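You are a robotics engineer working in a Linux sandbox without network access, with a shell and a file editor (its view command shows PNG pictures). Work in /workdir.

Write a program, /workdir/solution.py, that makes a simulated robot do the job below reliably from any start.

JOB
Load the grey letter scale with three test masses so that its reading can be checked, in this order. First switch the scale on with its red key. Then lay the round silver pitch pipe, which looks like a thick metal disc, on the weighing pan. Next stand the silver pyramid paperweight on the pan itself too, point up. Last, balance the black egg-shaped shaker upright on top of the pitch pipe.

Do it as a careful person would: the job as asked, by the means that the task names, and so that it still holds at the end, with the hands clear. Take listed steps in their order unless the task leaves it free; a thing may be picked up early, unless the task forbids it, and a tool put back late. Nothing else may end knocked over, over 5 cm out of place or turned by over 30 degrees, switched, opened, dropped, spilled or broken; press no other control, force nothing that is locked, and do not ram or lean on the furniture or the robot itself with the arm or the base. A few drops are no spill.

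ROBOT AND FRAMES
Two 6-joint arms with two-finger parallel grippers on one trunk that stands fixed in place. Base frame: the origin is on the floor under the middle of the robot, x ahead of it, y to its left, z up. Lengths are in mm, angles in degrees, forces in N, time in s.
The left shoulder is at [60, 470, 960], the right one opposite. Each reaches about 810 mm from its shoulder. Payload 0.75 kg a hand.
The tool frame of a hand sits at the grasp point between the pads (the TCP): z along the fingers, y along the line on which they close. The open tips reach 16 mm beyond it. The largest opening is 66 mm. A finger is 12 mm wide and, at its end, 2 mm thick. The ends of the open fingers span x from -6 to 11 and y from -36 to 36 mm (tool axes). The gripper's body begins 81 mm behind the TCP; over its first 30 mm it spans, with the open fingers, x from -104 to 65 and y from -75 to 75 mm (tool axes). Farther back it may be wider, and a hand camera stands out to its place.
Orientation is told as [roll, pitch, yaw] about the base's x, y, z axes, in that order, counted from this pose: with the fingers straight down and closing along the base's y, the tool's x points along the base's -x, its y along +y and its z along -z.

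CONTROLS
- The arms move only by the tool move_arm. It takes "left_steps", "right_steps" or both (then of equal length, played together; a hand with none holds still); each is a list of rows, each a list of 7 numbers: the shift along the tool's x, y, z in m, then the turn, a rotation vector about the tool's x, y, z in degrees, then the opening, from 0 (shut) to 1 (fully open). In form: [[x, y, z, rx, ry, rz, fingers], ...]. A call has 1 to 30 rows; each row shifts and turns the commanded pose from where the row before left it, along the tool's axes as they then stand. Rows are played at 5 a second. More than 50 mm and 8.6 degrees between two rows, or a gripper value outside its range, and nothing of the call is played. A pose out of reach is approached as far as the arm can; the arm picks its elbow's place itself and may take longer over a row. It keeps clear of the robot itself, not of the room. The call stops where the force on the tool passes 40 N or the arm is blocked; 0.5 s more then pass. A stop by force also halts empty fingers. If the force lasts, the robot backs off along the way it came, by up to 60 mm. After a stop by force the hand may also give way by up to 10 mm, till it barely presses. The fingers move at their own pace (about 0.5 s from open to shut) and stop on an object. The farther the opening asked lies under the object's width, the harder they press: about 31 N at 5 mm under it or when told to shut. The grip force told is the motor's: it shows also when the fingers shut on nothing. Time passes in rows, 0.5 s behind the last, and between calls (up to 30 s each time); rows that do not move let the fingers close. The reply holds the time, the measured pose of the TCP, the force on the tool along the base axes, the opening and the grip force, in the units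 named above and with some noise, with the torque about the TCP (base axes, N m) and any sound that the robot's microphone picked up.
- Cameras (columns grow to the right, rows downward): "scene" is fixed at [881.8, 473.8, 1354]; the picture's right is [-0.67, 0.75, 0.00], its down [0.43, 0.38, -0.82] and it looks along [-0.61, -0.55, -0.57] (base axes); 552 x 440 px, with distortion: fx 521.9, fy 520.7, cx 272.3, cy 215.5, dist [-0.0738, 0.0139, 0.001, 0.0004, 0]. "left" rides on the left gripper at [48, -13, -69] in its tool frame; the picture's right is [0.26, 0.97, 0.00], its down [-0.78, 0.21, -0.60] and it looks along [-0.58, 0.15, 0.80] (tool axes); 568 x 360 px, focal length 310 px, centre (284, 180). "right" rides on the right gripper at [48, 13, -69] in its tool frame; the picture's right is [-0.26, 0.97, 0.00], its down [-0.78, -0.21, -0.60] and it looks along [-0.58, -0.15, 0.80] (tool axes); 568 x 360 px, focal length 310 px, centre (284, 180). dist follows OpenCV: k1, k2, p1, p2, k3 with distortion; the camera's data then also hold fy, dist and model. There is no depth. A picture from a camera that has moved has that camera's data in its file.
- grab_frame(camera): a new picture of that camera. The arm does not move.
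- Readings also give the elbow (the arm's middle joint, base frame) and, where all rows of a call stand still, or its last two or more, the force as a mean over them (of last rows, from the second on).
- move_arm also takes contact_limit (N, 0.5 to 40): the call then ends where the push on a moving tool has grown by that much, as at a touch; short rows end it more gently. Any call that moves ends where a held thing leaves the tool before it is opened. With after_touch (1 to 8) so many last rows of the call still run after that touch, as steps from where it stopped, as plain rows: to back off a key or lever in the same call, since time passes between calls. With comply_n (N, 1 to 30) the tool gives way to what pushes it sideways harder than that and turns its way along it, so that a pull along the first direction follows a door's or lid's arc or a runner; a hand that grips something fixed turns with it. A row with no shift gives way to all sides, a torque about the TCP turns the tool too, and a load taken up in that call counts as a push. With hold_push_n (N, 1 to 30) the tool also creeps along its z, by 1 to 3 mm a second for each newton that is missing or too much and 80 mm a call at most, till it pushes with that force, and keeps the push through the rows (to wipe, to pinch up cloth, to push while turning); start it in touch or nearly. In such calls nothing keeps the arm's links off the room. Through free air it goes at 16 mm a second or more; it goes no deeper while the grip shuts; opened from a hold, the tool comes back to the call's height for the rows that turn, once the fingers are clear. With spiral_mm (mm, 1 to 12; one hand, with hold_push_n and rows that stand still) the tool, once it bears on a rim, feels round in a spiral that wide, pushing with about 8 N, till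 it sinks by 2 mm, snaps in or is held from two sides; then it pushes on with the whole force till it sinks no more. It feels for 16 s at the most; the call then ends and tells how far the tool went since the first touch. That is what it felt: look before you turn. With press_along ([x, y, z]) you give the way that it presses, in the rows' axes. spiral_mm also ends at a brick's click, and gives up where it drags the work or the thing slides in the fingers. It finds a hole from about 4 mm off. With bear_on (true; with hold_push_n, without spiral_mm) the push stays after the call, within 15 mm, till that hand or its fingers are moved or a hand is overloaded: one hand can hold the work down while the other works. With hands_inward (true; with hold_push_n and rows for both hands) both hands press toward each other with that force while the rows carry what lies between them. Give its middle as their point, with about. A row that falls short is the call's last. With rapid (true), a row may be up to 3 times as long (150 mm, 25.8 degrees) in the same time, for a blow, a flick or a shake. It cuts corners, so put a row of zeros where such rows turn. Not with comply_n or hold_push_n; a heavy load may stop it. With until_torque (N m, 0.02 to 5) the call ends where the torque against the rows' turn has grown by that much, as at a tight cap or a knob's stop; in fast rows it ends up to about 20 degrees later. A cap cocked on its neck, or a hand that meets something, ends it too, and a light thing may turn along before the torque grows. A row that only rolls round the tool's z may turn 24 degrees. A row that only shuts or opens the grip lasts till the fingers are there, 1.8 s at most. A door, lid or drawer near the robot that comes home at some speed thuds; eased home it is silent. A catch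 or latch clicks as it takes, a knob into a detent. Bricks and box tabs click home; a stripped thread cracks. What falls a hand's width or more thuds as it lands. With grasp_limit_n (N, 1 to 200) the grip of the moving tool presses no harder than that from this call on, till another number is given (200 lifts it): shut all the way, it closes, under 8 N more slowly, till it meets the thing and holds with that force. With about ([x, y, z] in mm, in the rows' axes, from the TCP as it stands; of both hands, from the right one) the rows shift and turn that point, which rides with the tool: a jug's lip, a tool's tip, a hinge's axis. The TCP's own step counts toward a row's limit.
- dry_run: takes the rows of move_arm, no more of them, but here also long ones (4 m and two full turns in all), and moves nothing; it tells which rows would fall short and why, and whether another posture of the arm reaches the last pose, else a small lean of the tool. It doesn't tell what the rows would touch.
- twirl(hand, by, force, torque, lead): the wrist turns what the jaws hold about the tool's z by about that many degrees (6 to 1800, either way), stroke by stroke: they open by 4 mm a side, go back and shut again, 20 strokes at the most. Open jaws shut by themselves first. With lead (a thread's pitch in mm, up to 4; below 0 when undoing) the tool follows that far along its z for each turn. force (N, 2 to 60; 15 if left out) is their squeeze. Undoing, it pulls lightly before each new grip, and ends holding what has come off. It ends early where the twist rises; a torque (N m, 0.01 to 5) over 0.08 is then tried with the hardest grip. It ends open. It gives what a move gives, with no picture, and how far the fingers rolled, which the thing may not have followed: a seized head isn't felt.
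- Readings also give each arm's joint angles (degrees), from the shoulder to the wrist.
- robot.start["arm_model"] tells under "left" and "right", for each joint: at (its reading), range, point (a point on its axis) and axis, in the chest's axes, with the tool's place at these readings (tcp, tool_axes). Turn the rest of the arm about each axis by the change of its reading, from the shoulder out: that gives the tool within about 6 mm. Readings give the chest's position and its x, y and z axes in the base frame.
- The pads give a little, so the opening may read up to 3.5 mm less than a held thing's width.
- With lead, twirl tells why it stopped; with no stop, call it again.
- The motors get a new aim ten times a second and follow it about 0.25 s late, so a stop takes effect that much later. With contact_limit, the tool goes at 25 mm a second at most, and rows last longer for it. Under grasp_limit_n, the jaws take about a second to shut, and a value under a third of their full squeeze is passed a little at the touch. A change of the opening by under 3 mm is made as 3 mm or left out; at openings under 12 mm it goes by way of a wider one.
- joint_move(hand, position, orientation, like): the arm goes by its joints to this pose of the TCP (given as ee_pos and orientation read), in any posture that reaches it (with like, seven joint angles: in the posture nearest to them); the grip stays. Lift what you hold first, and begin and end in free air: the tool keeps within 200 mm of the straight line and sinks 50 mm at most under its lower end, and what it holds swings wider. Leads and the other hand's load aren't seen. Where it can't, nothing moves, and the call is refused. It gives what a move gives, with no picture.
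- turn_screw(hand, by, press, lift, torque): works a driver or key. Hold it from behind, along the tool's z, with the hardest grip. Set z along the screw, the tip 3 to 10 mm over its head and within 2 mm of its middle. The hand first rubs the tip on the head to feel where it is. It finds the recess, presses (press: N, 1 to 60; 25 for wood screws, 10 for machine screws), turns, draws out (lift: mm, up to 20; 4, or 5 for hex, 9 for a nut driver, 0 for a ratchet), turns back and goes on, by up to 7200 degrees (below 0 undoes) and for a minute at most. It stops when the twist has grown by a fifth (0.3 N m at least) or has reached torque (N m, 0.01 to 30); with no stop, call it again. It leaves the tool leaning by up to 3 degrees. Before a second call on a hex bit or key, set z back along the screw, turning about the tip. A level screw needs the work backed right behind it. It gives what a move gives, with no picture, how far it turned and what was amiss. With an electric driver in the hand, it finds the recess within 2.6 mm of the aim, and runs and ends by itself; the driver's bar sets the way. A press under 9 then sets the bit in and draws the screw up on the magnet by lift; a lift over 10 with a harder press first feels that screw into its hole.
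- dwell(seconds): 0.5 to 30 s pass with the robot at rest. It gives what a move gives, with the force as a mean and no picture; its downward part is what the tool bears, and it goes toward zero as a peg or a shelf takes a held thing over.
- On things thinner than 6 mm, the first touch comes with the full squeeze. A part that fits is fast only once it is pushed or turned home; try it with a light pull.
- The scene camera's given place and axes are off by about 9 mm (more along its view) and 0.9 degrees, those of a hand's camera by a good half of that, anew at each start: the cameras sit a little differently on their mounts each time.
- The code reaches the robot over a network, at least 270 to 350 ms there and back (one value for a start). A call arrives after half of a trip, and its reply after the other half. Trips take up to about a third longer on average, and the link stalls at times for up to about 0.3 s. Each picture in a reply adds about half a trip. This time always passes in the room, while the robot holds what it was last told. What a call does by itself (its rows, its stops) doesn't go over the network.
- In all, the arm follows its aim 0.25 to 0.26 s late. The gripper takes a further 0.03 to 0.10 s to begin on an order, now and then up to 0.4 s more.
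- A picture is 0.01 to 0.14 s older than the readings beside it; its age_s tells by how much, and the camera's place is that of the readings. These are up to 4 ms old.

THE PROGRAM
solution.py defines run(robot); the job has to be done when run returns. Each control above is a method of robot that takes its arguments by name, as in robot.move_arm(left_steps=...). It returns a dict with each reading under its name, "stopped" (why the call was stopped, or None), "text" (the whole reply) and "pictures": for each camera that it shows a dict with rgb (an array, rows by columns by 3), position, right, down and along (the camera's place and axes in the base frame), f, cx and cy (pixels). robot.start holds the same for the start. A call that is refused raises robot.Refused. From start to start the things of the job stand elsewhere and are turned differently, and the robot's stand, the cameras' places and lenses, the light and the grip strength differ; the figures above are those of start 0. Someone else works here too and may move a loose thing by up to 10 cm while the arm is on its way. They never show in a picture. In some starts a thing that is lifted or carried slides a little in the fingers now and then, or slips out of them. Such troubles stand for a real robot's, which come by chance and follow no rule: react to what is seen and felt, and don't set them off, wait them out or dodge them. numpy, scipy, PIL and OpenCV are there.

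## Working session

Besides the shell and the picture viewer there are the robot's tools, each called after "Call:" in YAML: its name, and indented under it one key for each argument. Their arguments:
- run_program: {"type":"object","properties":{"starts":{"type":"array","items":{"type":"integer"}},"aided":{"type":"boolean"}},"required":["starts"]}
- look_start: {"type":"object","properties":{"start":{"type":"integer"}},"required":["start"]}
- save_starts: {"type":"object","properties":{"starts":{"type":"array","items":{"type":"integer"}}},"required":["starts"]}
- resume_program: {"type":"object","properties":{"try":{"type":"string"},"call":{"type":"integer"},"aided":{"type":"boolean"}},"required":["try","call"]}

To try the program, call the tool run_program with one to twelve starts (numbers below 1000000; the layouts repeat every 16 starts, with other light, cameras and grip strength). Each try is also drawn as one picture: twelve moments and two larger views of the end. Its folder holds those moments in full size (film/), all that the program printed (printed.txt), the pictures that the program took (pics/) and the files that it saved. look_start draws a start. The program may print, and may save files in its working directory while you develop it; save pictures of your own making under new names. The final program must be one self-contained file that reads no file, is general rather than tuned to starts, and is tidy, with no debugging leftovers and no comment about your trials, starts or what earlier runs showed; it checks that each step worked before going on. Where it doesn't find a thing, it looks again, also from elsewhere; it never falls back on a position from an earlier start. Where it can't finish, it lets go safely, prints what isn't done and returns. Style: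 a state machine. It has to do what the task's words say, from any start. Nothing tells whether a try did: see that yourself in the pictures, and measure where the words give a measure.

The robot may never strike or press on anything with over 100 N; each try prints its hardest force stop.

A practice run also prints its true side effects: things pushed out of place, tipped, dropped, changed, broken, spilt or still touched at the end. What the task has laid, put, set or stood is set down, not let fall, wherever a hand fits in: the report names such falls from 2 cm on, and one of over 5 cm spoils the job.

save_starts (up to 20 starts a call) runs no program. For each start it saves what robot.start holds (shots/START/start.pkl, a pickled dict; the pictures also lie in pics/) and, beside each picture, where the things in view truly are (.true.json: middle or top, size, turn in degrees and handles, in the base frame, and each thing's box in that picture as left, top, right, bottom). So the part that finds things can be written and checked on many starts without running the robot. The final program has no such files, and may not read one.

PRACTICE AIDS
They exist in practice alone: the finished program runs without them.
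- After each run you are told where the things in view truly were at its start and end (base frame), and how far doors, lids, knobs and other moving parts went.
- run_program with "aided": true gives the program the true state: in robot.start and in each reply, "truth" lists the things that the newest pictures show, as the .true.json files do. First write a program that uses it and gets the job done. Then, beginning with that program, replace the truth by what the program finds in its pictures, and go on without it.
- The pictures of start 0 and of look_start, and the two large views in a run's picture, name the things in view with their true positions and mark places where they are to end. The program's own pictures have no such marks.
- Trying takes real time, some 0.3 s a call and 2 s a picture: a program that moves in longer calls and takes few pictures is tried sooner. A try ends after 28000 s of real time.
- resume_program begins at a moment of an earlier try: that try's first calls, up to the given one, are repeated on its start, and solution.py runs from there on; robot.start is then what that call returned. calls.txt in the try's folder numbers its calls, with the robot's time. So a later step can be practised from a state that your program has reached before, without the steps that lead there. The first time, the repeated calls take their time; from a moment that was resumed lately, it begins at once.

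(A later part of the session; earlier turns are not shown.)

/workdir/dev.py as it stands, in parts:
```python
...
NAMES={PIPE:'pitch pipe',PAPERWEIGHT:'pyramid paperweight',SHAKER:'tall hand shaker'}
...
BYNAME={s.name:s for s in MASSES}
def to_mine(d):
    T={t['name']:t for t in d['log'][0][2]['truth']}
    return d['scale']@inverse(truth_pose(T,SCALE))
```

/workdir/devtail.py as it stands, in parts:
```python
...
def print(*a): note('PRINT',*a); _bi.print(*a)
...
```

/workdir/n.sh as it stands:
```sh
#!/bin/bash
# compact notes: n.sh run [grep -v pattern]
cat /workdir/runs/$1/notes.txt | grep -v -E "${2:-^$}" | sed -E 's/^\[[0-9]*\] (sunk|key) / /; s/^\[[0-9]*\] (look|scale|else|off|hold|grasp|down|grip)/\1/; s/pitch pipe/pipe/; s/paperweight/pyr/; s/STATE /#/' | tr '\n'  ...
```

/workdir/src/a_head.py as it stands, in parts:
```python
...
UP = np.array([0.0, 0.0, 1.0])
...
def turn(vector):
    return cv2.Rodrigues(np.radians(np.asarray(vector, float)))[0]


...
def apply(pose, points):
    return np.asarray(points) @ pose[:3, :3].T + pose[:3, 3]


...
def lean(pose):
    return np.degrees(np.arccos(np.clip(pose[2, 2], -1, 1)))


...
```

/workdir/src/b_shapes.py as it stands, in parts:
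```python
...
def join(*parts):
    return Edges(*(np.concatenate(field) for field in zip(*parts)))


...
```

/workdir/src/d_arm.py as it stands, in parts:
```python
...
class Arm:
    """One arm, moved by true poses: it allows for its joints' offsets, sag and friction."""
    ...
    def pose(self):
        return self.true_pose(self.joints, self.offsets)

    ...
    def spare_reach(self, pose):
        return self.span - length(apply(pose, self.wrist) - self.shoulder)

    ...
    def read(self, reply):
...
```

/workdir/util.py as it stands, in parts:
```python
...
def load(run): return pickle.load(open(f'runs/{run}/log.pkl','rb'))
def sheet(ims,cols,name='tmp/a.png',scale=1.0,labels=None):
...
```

Call:
run_program:
  starts: [1,2,3,5,13,14]
  aided: true

```text
start 1: the program ran to its end; ended at 276 s after 171 calls; force stops 0; side effects: none; picture: runs/013_start1/film.png
truly, at the start (base frame, mm): letter scale power key middle [391.0, 128.0, 824.0], slid to -0.0 (shut 0.0, open 3.0); pitch pipe middle [375.0, -19.0, 808.0], turned 35.0 degrees; letter scale weighing pan top [482.0, 86.0, 833.0], turned -135.0 degrees; pyramid paperweight middle [666.0, 148.0, 836.0], turned -142.0 degrees; tall hand shaker middle [432.0, 300.0, 834.0], turned -85.0 degrees; letter scale tare key middle [371.0, 108.0, 824.0], slid to -0.0 (shut 0.0, open 3.0); letter scale pan middle [482.0, 86.0, 831.0], slid to -0.0 (shut -1.0, open 6.0); letter scale middle [465.0, 103.0, 811.0], turned -135.0 degrees; internet router pairing key middle [611.0, -57.0, 834.0], slid to -0.0 (shut 0.0, open 3.0); letter scale cord middle [586.0, -166.0, 816.0]; internet router power switch middle [635.0, -81.0, 837.0], turned to 24.0 degrees (shut 0.0, open 24.0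); internet router right aerial middle [676.0, -144.0, 882.0], turned to 0.0 degrees (shut 0.0, open 80.0); letter scale plug middle [666.0, -268.0, 930.0], turned -135.0 degrees; internet router middle [691.0, -38.0, 816.0], turned -135.0 degrees; paper shredder start key middle [185.0, -253.0, 682.0], slid to -0.0 (shut 0.0, open 3.0); paper shredder feed lid middle [336.0, -320.0, 686.0], turned to -0.0 degrees (shut 0.0, open 95.0)
truly, at the end (base frame, mm): letter scale power key middle [390.0, 128.0, 824.0], slid to -0.0 (shut 0.0, open 3.0); pitch pipe middle [437.0, 71.0, 840.0], turned 94.0 degrees; letter scale weighing pan top [482.0, 86.0, 832.0], turned -135.0 degrees; pyramid paperweight middle [512.0, 120.0, 868.0], turned -172.0 degrees; tall hand shaker middle [438.0, 71.0, 882.0], turned -106.0 degrees; letter scale tare key middle [371.0, 108.0, 824.0], slid to -0.0 (shut 0.0, open 3.0); work room light switch middle [532.0, -417.0, 1160.0], turned to 24.0 degrees (shut 0.0, open 24.0); paper shredder plug middle [425.0, -508.0, 860.0], turned -135.0 degrees; letter scale middle [465.0, 103.0, 811.0], turned -135.0 degrees; letter scale pan middle [482.0, 86.0, 830.0], slid to 0.8 (shut -1.0, open 6.0); paper shredder start key middle [185.0, -253.0, 682.0], slid to -0.0 (shut 0.0, open 3.0); paper shredder power switch middle [135.0, -303.0, 685.0], turned to -0.0 degrees (shut 0.0, open 24.0)
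truly, parts that move: letter scale power key slides from 0 (shut) to 3 (open) mm: -0 at the start, -0 to 2.2 on the way, -0 at the end; letter scale tare key slides from 0 (shut) to 3 (open) mm: -0 at the start, -0 to -0 on the way, -0 at the end; letter scale pan slides from -1 (shut) to 6 (open) mm: -0 at the start, -0 to 3.3 on the way, 0.8 at the end; internet router pairing key slides from 0 (shut) to 3 (open) mm: -0 at the start, -0 to -0 on the way, -0 at the end; internet router power switch turns from 0 (shut) to 24 (open) degrees: 24 at the start, 24 to 24 on the way, 24 at the end; internet router right aerial turns from 0 (shut) to 80 (open) degrees: 0 at the start, 0 to 0 on the way, 0 at the end; paper shredder start key slides from 0 (shut) to 3 (open) mm: -0 at the start, -0 to -0 on the way, -0 at the end; paper shredder feed lid turns from 0 (shut) to 95 (open) degrees: -0 at the start, -0 to -0 on the way, -0 at the end
Setback: the pitch pipe is not to be seen where it was
Setback: the arm was stopped on its way
The scale is on and loaded.

start 2: the program ran to its end; ended at 213 s after 137 calls; force stops 0; side effects: none; picture: runs/013_start2/film.png
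truly, at the start (base frame, mm): letter scale power key middle [400.0, 130.0, 822.0], slid to -0.0 (shut 0.0, open 3.0); pitch pipe middle [350.0, 20.0, 806.0], turned 36.0 degrees; letter scale weighing pan top [496.0, 97.0, 831.0], turned -129.0 degrees; pyramid paperweight middle [584.0, 194.0, 834.0], turned -48.0 degrees; tall hand shaker middle [395.0, 268.0, 832.0], turned 170.0 degrees; letter scale tare key middle [382.0, 108.0, 822.0], slid to -0.0 (shut 0.0, open 3.0); letter scale pan middle [496.0, 97.0, 829.0], slid to -0.0 (shut -1.0, open 6.0); letter scale middle [476.0, 113.0, 809.0], turned -129.0 degrees; internet router pairing key middle [638.0, -32.0, 832.0], slid to -0.0 (shut 0.0, open 3.0); letter scale cord middle [625.0, -142.0, 815.0]; internet router power switch middle [664.0, -53.0, 835.0], turned to 24.0 degrees (shut 0.0, open 24.0); internet router right aerial middle [712.0, -111.0, 880.0], turned to 0.0 degrees (shut 0.0, open 80.0); certificate middle [617.0, 334.0, 799.0], its own corners [[583.0, 458.0, 798.0], [489.0, 344.0, 799.0], [651.0, 210.0, 799.0], [745.0, 324.0, 799.0]], 100% lying open; internet router middle [716.0, -5.0, 814.0], turned -129.0 degrees; paper shredder start key middle [235.0, -271.0, 680.0], slid to -0.0 (shut 0.0, open 3.0); letter scale plug middle [715.0, -236.0, 928.0], turned -129.0 degrees
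truly, at the end (base frame, mm): letter scale power key middle [400.0, 130.0, 822.0], slid to -0.0 (shut 0.0, open 3.0); pitch pipe middle [454.0, 78.0, 838.0], turned 46.0 degrees; letter scale weighing pan top [496.0, 97.0, 830.0], turned -129.0 degrees; pyramid paperweight middle [503.0, 146.0, 866.0], turned -18.0 degrees; tall hand shaker middle [455.0, 77.0, 880.0], turned 160.0 degrees; letter scale tare key middle [382.0, 108.0, 822.0], slid to -0.0 (shut 0.0, open 3.0); work room light switch middle [597.0, -398.0, 1159.0], turned to 24.0 degrees (shut 0.0, open 24.0); paper shredder power switch middle [191.0, -325.0, 683.0], turned to -0.0 degrees (shut 0.0, open 24.0); paper shredder start key middle [235.0, -271.0, 680.0], slid to -0.0 (shut 0.0, open 3.0); letter scale middle [477.0, 113.0, 809.0], turned -129.0 degrees; letter scale pan middle [496.0, 97.0, 828.0], slid to 0.8 (shut -1.0, open 6.0)
truly, parts that move: letter scale power key slides from 0 (shut) to 3 (open) mm: -0 at the start, -0 to 2.3 on the way, -0 at the end; letter scale tare key slides from 0 (shut) to 3 (open) mm: -0 at the start, -0 to -0 on the way, -0 at the end; letter scale pan slides from -1 (shut) to 6 (open) mm: -0 at the start, -0 to 4 on the way, 0.8 at the end; internet router pairing key slides from 0 (shut) to 3 (open) mm: -0 at the start, -0 to -0 on the way, -0 at the end; internet router power switch turns from 0 (shut) to 24 (open) degrees: 24 at the start, 24 to 24 on the way, 24 at the end; internet router right aerial turns from 0 (shut) to 80 (open) degrees: 0 at the start, 0 to 0 on the way, 0 at the end; paper shredder start key slides from 0 (shut) to 3 (open) mm: -0 at the start, -0 to -0 on the way, -0 at the end; paper shredder feed lid turns from 0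 (shut) to 95 (open) degrees: -0 at the start, -0 to -0 on the way, -0 at the end
The scale is on and loaded.

start 3: the program ran to its end; ended at 220 s after 147 calls; force stops 0; side effects: none; picture: runs/013_start3/film.png
truly, at the start (base frame, mm): letter scale power key middle [398.0, -363.0, 824.0], slid to -0.0 (shut 0.0, open 3.0); pitch pipe middle [291.0, -332.0, 808.0], turned -2.0 degrees; letter scale weighing pan top [430.0, -459.0, 833.0], turned 178.0 degrees; pyramid paperweight middle [577.0, -567.0, 836.0], turned 87.0 degrees; tall hand shaker middle [691.0, -276.0, 834.0], turned -2.0 degrees; letter scale tare key middle [370.0, -362.0, 824.0], slid to -0.0 (shut 0.0, open 3.0); letter scale pan middle [430.0, -459.0, 831.0], slid to -0.0 (shut -1.0, open 6.0); letter scale middle [431.0, -434.0, 811.0], turned 178.0 degrees; internet router pairing key middle [415.0, -650.0, 834.0], slid to -0.0 (shut 0.0, open 3.0); internet router power switch middle [414.0, -684.0, 837.0], turned to 24.0 degrees (shut 0.0, open 24.0); letter scale cord middle [319.0, -706.0, 816.0]; internet router right aerial middle [396.0, -757.0, 882.0], turned to 0.0 degrees (shut 0.0, open 80.0); internet router middle [483.0, -695.0, 816.0], turned 178.0 degrees; letter scale plug middle [299.0, -835.0, 930.0], turned 178.0 degrees
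truly, at the end (base frame, mm): letter scale power key middle [398.0, -362.0, 824.0], slid to -0.0 (shut 0.0, open 3.0); pitch pipe middle [390.0, -434.0, 840.0], turned -22.0 degrees; letter scale weighing pan top [430.0, -458.0, 832.0], turned 178.0 degrees; pyramid paperweight middle [472.0, -482.0, 868.0], turned 98.0 degrees; tall hand shaker middle [394.0, -433.0, 882.0], turned -12.0 degrees; letter scale tare key middle [370.0, -361.0, 824.0], slid to -0.0 (shut 0.0, open 3.0); letter scale pan middle [430.0, -458.0, 830.0], slid to 0.8 (shut -1.0, open 6.0); letter scale middle [431.0, -433.0, 811.0], turned 178.0 degrees; internet router pairing key middle [415.0, -650.0, 834.0], slid to -0.0 (shut 0.0, open 3.0); internet router power switch middle [414.0, -684.0, 837.0], turned to 24.0 degrees (shut 0.0, open 24.0); letter scale cord middle [319.0, -706.0, 816.0]; internet router right aerial middle [396.0, -757.0, 882.0], turned to 0.0 degrees (shut 0.0, open 80.0); letter scale plug middle [299.0, -835.0, 930.0], turned 178.0 degrees; internet router middle [483.0, -695.0, 816.0], turned 178.0 degrees
truly, parts that move: letter scale power key slides from 0 (shut) to 3 (open) mm: -0 at the start, -0 to 3 on the way, -0 at the end; letter scale tare key slides from 0 (shut) to 3 (open) mm: -0 at the start, -0 to -0 on the way, -0 at the end; letter scale pan slides from -1 (shut) to 6 (open) mm: -0 at the start, -0 to 3.1 on the way, 0.8 at the end; internet router pairing key slides from 0 (shut) to 3 (open) mm: -0 at the start, -0 to -0 on the way, -0 at the end; internet router power switch turns from 0 (shut) to 24 (open) degrees: 24 at the start, 24 to 24 on the way, 24 at the end; internet router right aerial turns from 0 (shut) to 80 (open) degrees: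 0 at the start, 0 to 0 on the way, 0 at the end; internet router left aerial turns from 0 (shut) to 80 (open) degrees: 0 at the start, 0 to 0 on the way, 0 at the end; counter right top drawer slides from 0 (shut) to 360 (open) mm: 0 at the start, 0 to 0 on the way, 0 at the end
The scale is on and loaded.

start 5: the program ran to its end; ended at 145 s after 79 calls; force stops 0; side effects: none; picture: runs/013_start5/film.png
truly, at the start (base frame, mm): letter scale power key middle [399.0, 153.0, 833.0], slid to -0.0 (shut 0.0, open 3.0); pitch pipe middle [318.0, 87.0, 817.0], turned 60.0 degrees; letter scale weighing pan top [493.0, 113.0, 842.0], turned -133.0 degrees; pyramid paperweight middle [547.0, 245.0, 845.0], turned -125.0 degrees; tall hand shaker middle [472.0, 322.0, 843.0], turned -134.0 degrees; letter scale tare key middle [380.0, 132.0, 833.0], slid to -0.0 (shut 0.0, open 3.0); letter scale pan middle [493.0, 113.0, 840.0], slid to -0.0 (shut -1.0, open 6.0); letter scale middle [474.0, 130.0, 820.0], turned -133.0 degrees; internet router pairing key middle [625.0, -26.0, 843.0], slid to -0.0 (shut 0.0, open 3.0); letter scale cord middle [603.0, -135.0, 826.0]; internet router power switch middle [649.0, -49.0, 846.0], turned to 24.0 degrees (shut 0.0, open 24.0); certificate middle [631.0, 339.0, 810.0], its own corners [[607.0, 466.0, 809.0], [504.0, 359.0, 810.0], [656.0, 213.0, 810.0], [758.0, 320.0, 810.0]], 100% lying open; internet router right aerial middle [693.0, -111.0, 891.0], turned to 0.0 degrees (shut 0.0, open 80.0); internet router middle [705.0, -5.0, 825.0], turned -133.0 degrees; letter scale plug middle [686.0, -236.0, 939.0], turned -133.0 degrees; paper shredder feed lid middle [358.0, -297.0, 696.0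], turned to -0.0 degrees (shut 0.0, open 95.0)
truly, at the end (base frame, mm): letter scale power key middle [399.0, 153.0, 833.0], slid to -0.0 (shut 0.0, open 3.0); pitch pipe middle [447.0, 97.0, 850.0], turned 121.0 degrees; letter scale weighing pan top [493.0, 113.0, 842.0], turned -133.0 degrees; pyramid paperweight middle [547.0, 245.0, 845.0], turned -125.0 degrees; tall hand shaker middle [472.0, 322.0, 843.0], turned -134.0 degrees; letter scale tare key middle [380.0, 132.0, 833.0], slid to -0.0 (shut 0.0, open 3.0); work room light switch middle [557.0, -388.0, 1170.0], turned to 24.0 degrees (shut 0.0, open 24.0); paper shredder plug middle [453.0, -483.0, 869.0], turned -133.0 degrees; letter scale middle [474.0, 130.0, 820.0], turned -133.0 degrees; letter scale pan middle [493.0, 113.0, 840.0], slid to 0.2 (shut -1.0, open 6.0); paper shredder start key middle [205.0, -235.0, 691.0], slid to -0.0 (shut 0.0, open 3.0); paper shredder feed lid middle [358.0, -297.0, 696.0], turned to -0.0 degrees (shut 0.0, open 95.0)
truly, parts that move: letter scale power key slides from 0 (shut) to 3 (open) mm: -0 at the start, -0 to 3 on the way, -0 at the end; letter scale tare key slides from 0 (shut) to 3 (open) mm: -0 at the start, -0 to -0 on the way, -0 at the end; letter scale pan slides from -1 (shut) to 6 (open) mm: -0 at the start, -0 to 1.6 on the way, 0.2 at the end; internet router pairing key slides from 0 (shut) to 3 (open) mm: -0 at the start, -0 to -0 on the way, -0 at the end; internet router power switch turns from 0 (shut) to 24 (open) degrees: 24 at the start, 24 to 24 on the way, 24 at the end; internet router right aerial turns from 0 (shut) to 80 (open) degrees: 0 at the start, 0 to 0 on the way, 0 at the end; paper shredder feed lid turns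 from 0 (shut) to 95 (open) degrees: -0 at the start, -0 to -0 on the way, -0 at the end; work room light switch turns from 0 (shut) to 24 (open) degrees: 24 at the start, 24 to 24 on the way, 24 at the end
Setback: the paperweight is out of reach
Setback: the paperweight is out of reach
Setback: the paperweight is out of reach
Setback: the paperweight is out of reach
Setback: the paperweight is out of reach
Setback: the paperweight is out of reach
Setback: the paperweight is out of reach
Setback: the paperweight is out of reach
Setback: the paperweight is out of reach
Setback: the paperweight is out of reach
Setback: the paperweight is out of reach
Setback: the paperweight is out of reach
Setback: the paperweight is out of reach
Setback: the paperweight is out of reach
Setback: the paperweight is out of reach
Setback: the paperweight is out of reach
Not done: the paperweight is not on the pan; the shaker is not on the pitch pipe; the last look has not confirmed the load

start 13: the program ran to its end; ended at 356 s after 227 calls; force stops 0; side effects: none; picture: runs/013_start13/film.png
truly, at the start (base frame, mm): letter scale power key middle [468.0, 72.0, 819.0], slid to -0.0 (shut 0.0, open 3.0); pitch pipe middle [455.0, -61.0, 803.0], turned -135.0 degrees; letter scale weighing pan top [561.0, 30.0, 828.0], turned -134.0 degrees; pyramid paperweight middle [608.0, 193.0, 831.0], turned 41.0 degrees; tall hand shaker middle [460.0, 189.0, 829.0], turned -156.0 degrees; letter scale tare key middle [449.0, 52.0, 819.0], slid to -0.0 (shut 0.0, open 3.0); letter scale middle [543.0, 48.0, 806.0], turned -134.0 degrees; letter scale pan middle [561.0, 30.0, 826.0], slid to -0.0 (shut -1.0, open 6.0); paper shredder start key middle [267.0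, -312.0, 677.0], slid to -0.0 (shut 0.0, open 3.0)
truly, at the end (base frame, mm): letter scale power key middle [468.0, 72.0, 819.0], slid to -0.0 (shut 0.0, open 3.0); pitch pipe middle [514.0, 18.0, 835.0], turned -165.0 degrees; letter scale weighing pan top [561.0, 30.0, 827.0], turned -134.0 degrees; pyramid paperweight middle [574.0, 78.0, 863.0], turned 103.0 degrees; tall hand shaker middle [520.0, 14.0, 877.0], turned -166.0 degrees; letter scale tare key middle [449.0, 52.0, 819.0], slid to -0.0 (shut 0.0, open 3.0); paper shredder power switch middle [218.0, -362.0, 680.0], turned to -0.0 degrees (shut 0.0, open 24.0); paper shredder start key middle [267.0, -312.0, 677.0], slid to -0.0 (shut 0.0, open 3.0)
truly, parts that move: letter scale power key slides from 0 (shut) to 3 (open) mm: -0 at the start, -0 to 2.9 on the way, -0 at the end; letter scale tare key slides from 0 (shut) to 3 (open) mm: -0 at the start, -0 to -0 on the way, -0 at the end; letter scale pan slides from -1 (shut) to 6 (open) mm: -0 at the start, -0 to 2.8 on the way, 0.8 at the end; paper shredder start key slides from 0 (shut) to 3 (open) mm: -0 at the start, -0 to -0 on the way, -0 at the end; paper shredder power switch turns from 0 (shut) to 24 (open) degrees: -0 at the start, -0 to -0 on the way, -0 at the end; internet router pairing key slides from 0 (shut) to 3 (open) mm: -0 at the start, -0 to -0 on the way, -0 at the end; internet router power switch turns from 0 (shut) to 24 (open) degrees: 24 at the start, 24 to 24 on the way, 24 at the end; counter right top drawer slides from 0 (shut) to 360 (open) mm: 0 at the start, 0 to 0 on the way, 0 at the end
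Setback: the arm was stopped on its way
Setback: the paperweight was put back for a new grip
Setback: the arm was stopped on its way
Setback: the paperweight was put back for a new grip
The scale is on and loaded.

start 14: the program ran to its end; ended at 274 s after 176 calls; force stops 0; side effects: none; picture: runs/013_start14/film.png
truly, at the start (base frame, mm): letter scale power key middle [432.0, 141.0, 831.0], slid to -0.0 (shut 0.0, open 3.0); pitch pipe middle [337.0, 57.0, 815.0], turned 158.0 degrees; letter scale weighing pan top [526.0, 103.0, 840.0], turned -132.0 degrees; pyramid paperweight middle [630.0, 189.0, 843.0], turned -136.0 degrees; tall hand shaker middle [496.0, 325.0, 841.0], turned -110.0 degrees; letter scale tare key middle [413.0, 120.0, 831.0], slid to -0.0 (shut 0.0, open 3.0); letter scale pan middle [526.0, 103.0, 838.0], slid to -0.0 (shut -1.0, open 6.0); letter scale middle [507.0, 120.0, 818.0], turned -132.0 degrees; internet router pairing key middle [662.0, -33.0, 841.0], slid to -0.0 (shut 0.0, open 3.0); letter scale cord middle [642.0, -142.0, 824.0]; internet router power switch middle [686.0, -55.0, 844.0], turned to 24.0 degrees (shut 0.0, open 24.0); paper shredder start key middle [247.0, -251.0, 689.0], slid to -0.0 (shut 0.0, open 3.0); internet router right aerial middle [731.0, -116.0, 889.0], turned to 0.0 degrees (shut 0.0, open 80.0); paper shredder feed lid middle [401.0, -310.0, 694.0], turned to -0.0 degrees (shut 0.0, open 95.0); internet router middle [740.0, -10.0, 823.0], turned -132.0 degrees; letter scale plug middle [728.0, -240.0, 937.0], turned -132.0 degrees
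truly, at the end (base frame, mm): letter scale power key middle [432.0, 141.0, 831.0], slid to -0.0 (shut 0.0, open 3.0); pitch pipe middle [481.0, 86.0, 848.0], turned -146.0 degrees; pyramid paperweight middle [543.0, 162.0, 876.0], turned -114.0 degrees; tall hand shaker middle [483.0, 85.0, 890.0], turned -130.0 degrees; letter scale tare key middle [413.0, 120.0, 831.0], slid to -0.0 (shut 0.0, open 3.0); paper shredder power switch middle [199.0, -303.0, 692.0], turned to -0.0 degrees (shut 0.0, open 24.0); work room light switch middle [602.0, -396.0, 1168.0], turned to 24.0 degrees (shut 0.0, open 24.0); paper shredder start key middle [247.0, -251.0, 689.0], slid to -0.0 (shut 0.0, open 3.0); letter scale middle [507.0, 120.0, 818.0], turned -132.0 degrees; paper shredder plug middle [500.0, -493.0, 867.0], turned -132.0 degrees; letter scale pan middle [526.0, 103.0, 838.0], slid to 0.8 (shut -1.0, open 6.0)
truly, parts that move: letter scale power key slides from 0 (shut) to 3 (open) mm: -0 at the start, -0 to 2.2 on the way, -0 at the end; letter scale tare key slides from 0 (shut) to 3 (open) mm: -0 at the start, -0 to -0 on the way, -0 at the end; letter scale pan slides from -1 (shut) to 6 (open) mm: -0 at the start, -0 to 3 on the way, 0.8 at the end; internet router pairing key slides from 0 (shut) to 3 (open) mm: -0 at the start, -0 to -0 on the way, -0 at the end; internet router power switch turns from 0 (shut) to 24 (open) degrees: 24 at the start, 24 to 24 on the way, 24 at the end; paper shredder start key slides from 0 (shut) to 3 (open) mm: -0 at the start, -0 to -0 on the way, -0 at the end; internet router right aerial turns from 0 (shut) to 80 (open) degrees: 0 at the start, 0 to 0 on the way, 0 at the end; paper shredder feed lid turns from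 0 (shut) to 95 (open) degrees: -0 at the start, -0 to -0 on the way, -0 at the end
Setback: the arm was stopped on its way
Setback: the pitch pipe is not where it was
The scale is on and loaded.
```

```bash
cd /workdir; for s in 1 13 14; do echo == $s; grep -n -B2 -E 'STOP|SLID|not to be seen|not where|MOVED' runs/013_start$s/notes.txt | cut -c1-130 | sed -E 's/^[0-9]+[-:]//' | tr '\n' ';'; echo; done; echo == 5; ./n.sh 013_start5 'sunk|key |hold|STATE|dict_values' | cut -c1-1300
```

```text
== 1
[36] look H pitch pipe 0.00 [-378   12 -800];[36] else 0.33 [-60.2 -21.6  -0.6];[36] PRINT Setback: the pitch pipe is not to be seen where it was;--;[51] grip 58.10 0.91 [-0.8  0.2  0.7];[51] STATE carry;[53] STOP stopped in row 3 (left hand): the held thing left the tool; the commanded pose is now the ;
== 13
[80] grip 53.60 0.97 [1.1 0.8 0.7];[80] STATE carry;[81] STOP stopped in row 6 (left hand): the held thing left the tool; the commanded pose is now the ;--;[81] STATE recover;[81] STATE carry;[84] BIG SLIDE 18.10 52.11;--;[120] grip 53.80 0.60 [ 1.2  1.4 -0. ];[120] STATE carry;[121] STOP stopped in row 6 (left hand): the held thing left the tool; the commanded pose is now the ;--;[121] STATE recover;[121] STATE carry;[124] BIG SLIDE 16.10 53.77;--;[161] STATE carry;[164] hold 53.60 0.66 0.85 -5.4 [-148  -77   16];[164] SLID;
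== 14
[47] grip 58.00 0.90 [-2.2 -1.4  0.6];[47] STATE carry;[48] STOP stopped in row 5 (left hand): the held thing left the tool; the commanded pose is now the ;--;[60] look H pitch pipe 0.00 [-336  -64 -806];[60] else 0.93 [ 63.1 -32.    1.2];[60] PRINT Setback: the pitch pipe is not where it was;--;[93] STATE approach;[93] grasp paperweight [ 62 -87  48];[96] SCALE MOVED 0.81 12.48;--;[156] hold 52.40 0.74 0.79 -0.4 [ 43 -21  28];[156] STATE set_down;[158] SCALE MOVED 0.92 12.19;
== 5
scale 0.93;scale 0.94;scale 0.95;scale 0.96;scale 0.96;[16] calib [-0. -0.1 0.1 -2.7 -0.6 2.6 -0.3 -0. 0.4] 0.16 [-0.3 1.7 -1.3];[18] shaker 0.98 [475.9 330.3 809.4];[18] pipe 0.92 [325.1 94. 809.3];[18] pyr 0.57 [874. 27.9 809.4];look H shaker 0.97 [0 1 0];[20] display 0.96 0.02;[27] TEXT ['heard: click'];[27] pressed [0. -0.6 -1.8];look H shaker 0.98 [0 0 0];[32] display 0.95 0.82;grasp pipe [4 -100 0];look S pyr 0.47 [20 -4 0];else 0.63 [77. -25.8 -0.3];look H pipe 0.97 [0 -1 -1];grasp pipe [4 -100 0];look H pipe 0.93 [0 0 0];off -0.20;down [-0.1 0.1 -0.5];grip 58.90 0.92 [-1.4 0.2 0.7];[59] placed [-0. -0.5 -1. ];look H pipe 0.95 [0 0 1];[63] PRINT Setback: the pyr is out of reach;[64] PRINT Setback: the pyr is out of reach;[65] PRINT Setback: the pyr is out of reach;[66] PRINT Setback: the pyr is out of reach;[67] PRINT Setback: the pyr is out of reach;[68] PRINT Setback: the pyr is out of reach;[69] PRINT Setback: the pyr is out of reach;[70] PRINT Setback: the pyr is out of reach;[71] PRINT Setback: the pyr is out of reach;[72] PRINT Setback: the pyr is out of reach;[73] PRINT Setback: the pyr is out of reach;[74] PRINT Setback: the pyr is out of reach;[75] PRINT Setback: the pyr is out of reach;[76] PRINT Setback: the pyr is out of reach;[77] PRINT Setback: the pyr is out
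```

```bash
cd /workdir && cat > tmp/k.py <<'E'
exec(open('dev.py').read())
class R: pass
for run in ('013_start1','013_start13','013_start14'):
    d=load(run); r=R(); r.start=d['log'][0][2]; a=Arm(r,'left')
    for i,(n,k,rep,st) in enumerate(d['log']):
        if rep.get('stopped'):
            a.read(rep); print(run,i,len(k['left_steps']),rep['stopped'],rep['left_force'],'sp %.0f'%a.spare_reach(a.read_pose),(st['cmd']-a.read_pose)[:3,3],st['sag'][1].round(2),st['fr'][1].round(2),st['drift'], np.array(k['left_steps'])[:3,:3]*1000)
E
OMP_NUM_THREADS=1 python3 - < tmp/k.py
```

```text
013_start1 52 3 stopped in row 3 (left hand): the held thing left the tool; the commanded pose is now the measured one [7.6, -11.2, 1.8] sp 105 [ 4.22 -5.92 25.81] -1.53 1.01 [-1.   -1.   -1.   -0.82 -1.   -1.  ] [[ 0.95  5.6  -6.08]
 [ 0.    0.    0.  ]
 [ 0.    0.    0.  ]]
013_start13 80 6 stopped in row 6 (left hand): the held thing left the tool; the commanded pose is now the measured one [-3.3, 1.1, -1.1] sp 63 [ 4.95 -4.33 33.61] -1.55 1.15 [ 1. -1. -1. -1.  1.  1.] [[-19.44   3.23 -30.3 ]
 [ -5.24   0.16  -9.95]
 [ -5.24   0.15  -9.95]]
013_start13 120 6 stopped in row 6 (left hand): the held thing left the tool; the commanded pose is now the measured one [-6.7, 2.1, -1.2] sp 57 [ 4.74 -3.25 33.91] -1.64 1.35 [ 1. -1. -1. -1.  1.  1.] [[-22.65   4.78 -33.66]
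 [ -5.37   0.19 -10.24]
 [ -5.37   0.19 -10.24]]
013_start14 47 6 stopped in row 5 (left hand): the held thing left the tool; the commanded pose is now the measured one [-0.4, -0.5, 1.1] sp 108 [ 2.92 -5.46 27.9 ] -1.5 1.13 [ 1.   -1.   -1.   -0.59  1.   -0.99] [[ -9.27  -3.19 -36.42]
 [ -0.77  -0.08 -11.26]
 [ -0.76  -0.08 -11.26]]
```

```bash
cd /workdir && cat > t_held.py <<'E'
exec(open('dev.py').read())
class R: pass
for run in sys.argv[2:]:
    d=load(run); r=R(); r.start=d['log'][0][2]; a=Arm(r,d['side']); M=to_mine(d); o=run; last=None
    for i,(n,k,rep,st) in enumerate(d['log']):
        if 'left_ee_pos' in rep: a.read(rep)
        if n=='grab_frame' and st and st['held'] is not None and st['mass'].startswith(tuple(sys.argv[1].split(','))) and k['camera']!='scene':
            sh=BYNAME[st['mass']]; T={t['name']:t for t in rep['truth']}
            if NAMES[sh] not in T: continue
            a.offsets=st['off']; t=T[NAMES[sh]]; P=a.pose@st['held']
            e=turn((0,0,-a.yaw))@(apply(M,t['centre'])-apply(P,sh.height/2*UP))
            if sh is not last: o+='\n   '+sh.name+' t%.0f'%(180-lean(a.pose)); last=sh
            o+=' %d:%s'%(i,','.join('%.0f'%x for x in e))+('/%s'%t['tilt'] if 'tilt' in t else '')+'h%.0f'%(t['foot_top_z'][1]-t['foot_top_z'][0]-sh.height)
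    print(o)
E
OMP_NUM_THREADS=1 python3 t_held.py shaker,paper 013_start13 013_start3 013_start1; ./n.sh 013_start13 'STATE' | sed 's/.*grasp shaker//' | cut -c1-900
python3 - <<'E'
from util import *
d=load('013_start5'); a=[v for v in d['views'] if v['by'][1]=='survey'][0]['pic']['rgb']
d=load('013_start14'); V=[v for v in d['views'] if 94<=v['call']<=96]
sheet([a]+[v['pic']['rgb']*(.5+.5*v['free'][...,None]) for v in V],3,labels=['5']+[v['call'] for v in V])
E
```

```text
013_start13
   paperweight t30 85:-6,1,6/1h1 87:-5,0,7/2h2 90:-5,1,7/2h2 92:-5,1,7/2h2 125:-3,0,6/1h1 127:-2,0,6/4h4 130:-2,-0,6/3h4 132:-2,-0,6/3h4 163:-2,1,-6/3h4 165:-2,0,-1/3h4 167:-2,0,-0/2h3 169:-2,1,0/3h3 171:-3,-0,-1/3h3 173:-3,-0,-1/2h3 175:-4,-0,-0/3h3 177:-4,-0,-0/3h3
   shaker t24 197:2,3,-1/0h0 199:1,3,-2/1h1 201:1,2,-1/0h0 203:1,1,-2/0h0 205:1,1,-1/0h0 207:0,1,-1/0h1 209:0,0,-2/1h1 211:0,0,-2/1h1
013_start3
   paperweight t1 77:-2,0,-2/1h1 79:-2,-0,-2/0h0 81:-2,0,-3/0h1 83:-2,1,-2/1h1 85:-1,0,-3/0h1 87:-1,0,-3/0h1
   shaker t28 110:2,-1,-2/1h1 113:3,-0,-2/0h0 115:2,-0,-2/0h0 117:3,-1,-2/0h0 119:3,0,-2/0h0 121:2,0,-2/0h0 123:3,0,-2/0h0 125:3,1,-1/0h0 127:3,1,-2/0h0 129:2,0,-2/0h1 131:2,0,-2/0h1
013_start1
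   paperweight t35 106:-0,-2,-1/0h0 108:-1,-2,-1/0h0 110:-1,-1,-2/0h1 112:-1,-1,-2/0h1 114:-2,-1,-2/0h1 116:-3,-1,-3/0h0 118:-3,-1,-3/0h0
   shaker t0 140:2,1,-2/0h0 142:2,1,-1/0h0 144:1,1,-1/0h0 146:1,1,-1/0h1 148:0,0,-1/0h1 150:0,1,-2/0h0 152:0,-0,-2/0h0 154:0,-0,-2/0h0
 [32 -35 24];look H shaker 0.96 [-1 0 1];off -0.21;look H shaker 0.81 [-1 0 0];off -0.38;down [-0.3 -0.5 -0.8];grip 52.20 0.71 [-0.5 -1. 0.3];hold 52.20 0.79 0.79 -0.4 [-40 -184 16];hold 52.20 0.77 0.77 -0.4 [-41 -154 10];hold 52.20 0.72 0.72 -0.4 [-43 -123 12];hold 52.20 0.73 0.73 -0.5 [-21 -97 28];hold 52.20 0.77 0.77 -0.4 [-1 -73 28];hold 52.20 0.74 0.72 -0.5 [21 -49 28];hold 52.20 0.79 0.78 -0.3 [42 -24 28];look S pyr 0.89 [-5 -1 1]; -1.0/0.4/9; -0.8/2.7/9; -1.4/4.2/10;[217] placed [1. -1.1 -1.4];look H shaker 0.94 [2 0 3];look H shaker 0.96 [-2 0 0];look H pyr 0.88 [0 1 0];[223] display 0.91 0.89;look H pyr 0.82 [0 2 0];look H shaker 1.04 [0 -1 0];[228] PRINT The scale is on and loaded.;
```

View /workdir/tmp/a.png

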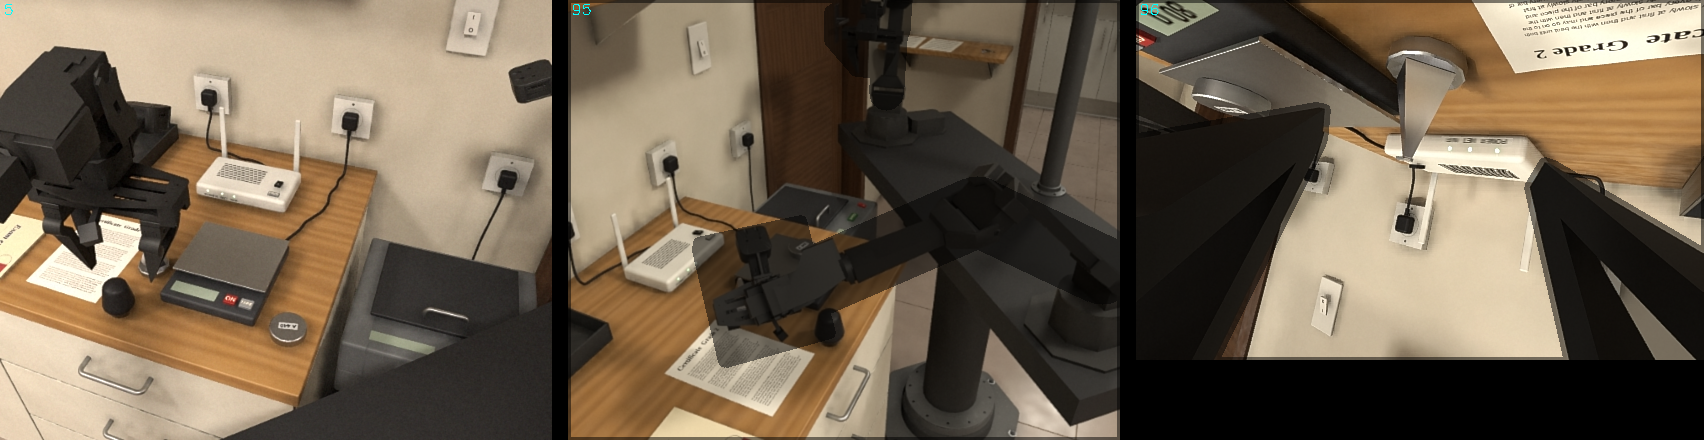

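```bash
cd /workdir && ls && cat build.sh && cat src/a_head.py src/b_shapes.py
```

```text
anaerr.py
build.sh
dev.py
devtail.py
edit.py
exp_body.py
exp_body2.py
exp_body3.py
exp_lean.py
fitfinger.py
fitscale.py
fitshape.py
kin.py
lint.py
n.sh
pics
runs
shots
solution.py
src
src_proto
start0
t_held.py
t_plan.py
t_scene.py
tab.py
tmp
util.py
views.py
vis.py
#!/bin/bash
cd /workdir
if [ "$1" = final ]; then cat src/*.py | grep -v '^ *note(' > solution.py; else cat src/*.py devtail.py > solution.py; fi
python3 -c "import solution"
python3 lint.py
"""Switch the letter scale on and load it with the pitch pipe, the paperweight and the shaker.

The scene camera finds the scale and the things.  The working hand then calibrates its camera on
its own fingers and its joints on the scale, and takes every thing under that camera's eye.
Job at the end of the file is the state machine.  Lengths are in mm, angles in degrees, and poses
are 4 x 4 matrices in the base frame.
"""
from collections import namedtuple

import cv2
import numpy as np
from scipy.spatial.transform import Rotation

UP = np.array([0.0, 0.0, 1.0])
FLAT = np.array([1.0, 1.0, 0.0])
FINGERS_DOWN = np.diag([-1.0, 1.0, -1.0])


# ---------------------------------------------------------------------------- geometry

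def frame(rotation=np.eye(3), origin=(0, 0, 0)):
    pose = np.eye(4)
    pose[:3, :3], pose[:3, 3] = rotation, origin
    return pose


def inverse(pose):
    return frame(pose[:3, :3].T, -pose[:3, :3].T @ pose[:3, 3])


def turn(vector):
    return cv2.Rodrigues(np.radians(np.asarray(vector, float)))[0]


def turn_vector(rotation):
    return Rotation.from_matrix(rotation).as_rotvec(degrees=True)


def standing(origin, yaw=0.0):
    return frame(turn(yaw * UP), origin)


def apply(pose, points):
    return np.asarray(points) @ pose[:3, :3].T + pose[:3, 3]


def shifted(pose, by):
    return frame(pose[:3, :3], pose[:3, 3] + by)


def nudged(pose, change):
    """The pose shifted by change[:3] and turned about its own origin by change[3:]."""
    return frame(turn(change[3:6]) @ pose[:3, :3], pose[:3, 3] + change[:3])


def leeway(*spreads):
    """The changes that a fit may make to a pose, from the likely size of each of the six."""
    return np.diag(spreads)[np.flatnonzero(spreads)].astype(float)


def between(a, b, share):
    return nudged(a, share * np.r_[b[:3, 3] - a[:3, 3], turn_vector(b[:3, :3] @ a[:3, :3].T)])


def length(vectors):
    return np.linalg.norm(vectors, axis=-1)


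def unit(vectors):
    return vectors / (length(vectors)[..., None] + 1e-9)


def heading(vector):
    return np.degrees(np.arctan2(vector[1], vector[0]))


def wrap(angle, period=360):
    return (angle + period / 2) % period - period / 2


def apart(a, b):
    """The level distance between two poses."""
    return length(a[:2, 3] - b[:2, 3])


def lean(pose):
    return np.degrees(np.arccos(np.clip(pose[2, 2], -1, 1)))


def ring(radius, z, count):
    angles = np.arange(count) * 2 * np.pi / count
    return np.c_[radius * np.cos(angles), radius * np.sin(angles), np.full(count, z)]


def rectangle(x0, x1, y0, y1, z):
    return np.array([(x0, y0, z), (x1, y0, z), (x1, y1, z), (x0, y1, z)], float)


def grid(*axes):
    return np.stack(np.meshgrid(*axes, indexing="ij"), -1).reshape(-1, len(axes)).astype(float)


def ramp(value, low, high):
    return np.clip((value - low) / (high - low), 0, 1)


def robust_fit(residuals, guess, spread, tolerance=1.5, rounds=3):
    """Gauss-Newton with a Cauchy loss; each unknown is expected within its spread of zero."""
    spread = np.asarray(spread, float)
    x = np.array(guess, float)
    for _ in range(rounds):
        r = residuals(x)
        slopes = np.array([residuals(x + step) - r for step in 1e-3 * np.eye(len(x))]).T / 1e-3
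        weighted = slopes.T / (1 + (r / tolerance) ** 2)
        x -= np.linalg.solve(weighted @ slopes + np.diag(spread ** -2),
                             weighted @ r + x / spread ** 2)
    return x


# ---------------------------------------------------------------------------- what things look like

# Points on a shape's edges, their tangents (anticlockwise as seen) and what lies inside each.
Edges = namedtuple("Edges", "points tangents inside")
ANY, BRIGHT, DARK, RED, METAL = range(5)
INWARD_COLOUR = unit(np.array([(0, 0, 0), (1, 1, 1), (-1, -1, -1), (0.85, -0.37, -0.37),
                               (-0.43, 0.17, 0.89)]))


def join(*parts):
    return Edges(*(np.concatenate(field) for field in zip(*parts)))


def line(a, b, count, inside):
    share = ((np.arange(count) + 1) / (count + 1))[:, None]
    return Edges(a + share * (b - a), np.tile(unit(b - a), (count, 1)), np.full(count, inside))


def polygon(corners, spacing, inside):
    return join(*(line(a, b, max(1, round(length(b - a) / spacing)), inside)
                  for a, b in zip(corners, np.roll(corners, -1, 0))))


class Shape:
    """A rigid thing.  Its frame has z up and, for a test mass, the origin in the foot's middle."""
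    yaws = (0,)

    def outline(self, eye):
        """The edges that show from a point, all in the shape's own frame."""
        return self.all_edges

    def edges(self, pose, eye):
        own = self.outline(apply(inverse(pose), eye))
        return Edges(apply(pose, own.points), own.tangents @ pose[:3, :3].T, own.inside)


class Scale(Shape):
    """The origin is in the middle of the pan's top, and the keys lie toward -y."""
    name = "letter scale"
    height = 33.0
    half_pan = np.array([85.0, 68.0])
    key = np.array([35.0, -95.0, -6.8])
    display = rectangle(-70, 10.2, -105.9, -83.6, -9.7)
    pan = rectangle(-84.8, 84.8, -67.6, 67.6, -0.3)
    all_edges = join(line(pan[0], pan[1], 16, BRIGHT), line(pan[1], pan[2], 13, ANY),
                     line(pan[2], pan[3], 16, ANY), line(pan[3], pan[0], 13, ANY),
                     polygon(display, 6, BRIGHT),
                     polygon(rectangle(25, 45, -104.1, -85.9, -6.8), 5, RED))


class PitchPipe(Shape):
    """A metal disc with a label on its top."""
    name = "pitch pipe"
    radius, height = 30.0, 16.0
    profile = np.array([(30, 0), (30, 16)], float)
    yaws = range(0, 180, 15)
    all_edges = join(polygon(ring(29.7, 15.4, 40), 5, METAL),
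                     polygon(rectangle(-15.5, 15.5, -6, 6, 16), 4, ANY))


class Paperweight(Shape):
    """A four-sided spire on a twelve-sided metal base."""
    name = "paperweight"
    radius, height = 28.8, 72.0
    profile = np.array([(28, 0), (28, 8), (24.7, 10), (3.3, 72)])
    yaws = range(0, 90, 6)
    all_edges = join(polygon(ring(28.8, 7.7, 12), 4, METAL), polygon(ring(24.7, 10, 4), 7, ANY),
                     *(line(a, b, 6, ANY) for a, b in zip(ring(24.7, 10, 4), ring(3.3, 72, 4))))

    def outline(self, eye):
        points = self.all_edges.points
        sight = points + np.arange(3, 80, 4)[:, None, None] * unit(eye - points)
        width = np.interp(sight[..., 2], (10, 72), (24.2, 2.8), left=0, right=0)
        shows = (np.abs(sight[..., :2]).sum(-1) >= width).all(0)
        return Edges(*(field[shows] for field in self.all_edges))


class Shaker(Shape):
    """A black egg with a flat foot, known by its silhouette."""
    name = "shaker"
    radius, height = 27.5, 68.0
    profile = np.array([(15.5, 0), (27.2, 20.5), (19.8, 57), (10.3, 64.5), (0.5, 68)])
    skin = np.vstack([ring(r, z, 32) for r, z in profile])

    def outline(self, eye):
        ahead = unit(self.height / 2 * UP - eye)
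        across = unit(np.cross(ahead, np.eye(3)[np.argmin(np.abs(ahead))]))
        rays = self.skin - eye
        seen = np.c_[rays @ across, rays @ np.cross(across, ahead)] / (rays @ ahead)[:, None]
        order = cv2.convexHull(1000 * seen.astype(np.float32), returnPoints=False).ravel()
        order = np.r_[order, order[0]]
        way = np.r_[0, np.cumsum(length(np.diff(seen[order], axis=0)))]
        at = np.interp((np.arange(48) + 0.5) / 48 * way[-1], way, np.arange(len(way)))
        a, b = self.skin[order[at.astype(int)]], self.skin[order[at.astype(int) + 1]]
        return Edges(a + (at % 1)[:, None] * (b - a), unit(b - a), np.full(len(at), DARK))


SCALE, PIPE, PAPERWEIGHT, SHAKER = Scale(), PitchPipe(), Paperweight(), Shaker()
MASSES = (PIPE, PAPERWEIGHT, SHAKER)

TIPS = np.array([4.1, 0.0, 15.5])  # midway between the finger tips, in the tool frame


def finger_corners(gap, side):
    """A finger's silhouette in the tool frame: down its back, across its tip, up its face."""
    corners = np.array([(17, 18.7, -23.6), (9, 2.1, 15.5), (9, -0.2, 15.5), (-0.7, -0.2, 15.5),
                        (-14.7, 3.7, -23.6)])
    return (corners + (0, gap / 2, 0)) * (1, side, 1)


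def finger_edges(gap):
    parts = []
    for side in (-1, 1):
        corners = finger_corners(gap, side)
        parts += [line(*corners[i:i + 2][::side], count, DARK)
                  for i, count in ((0, 16), (2, 5), (3, 16))]
    return join(*parts)
```

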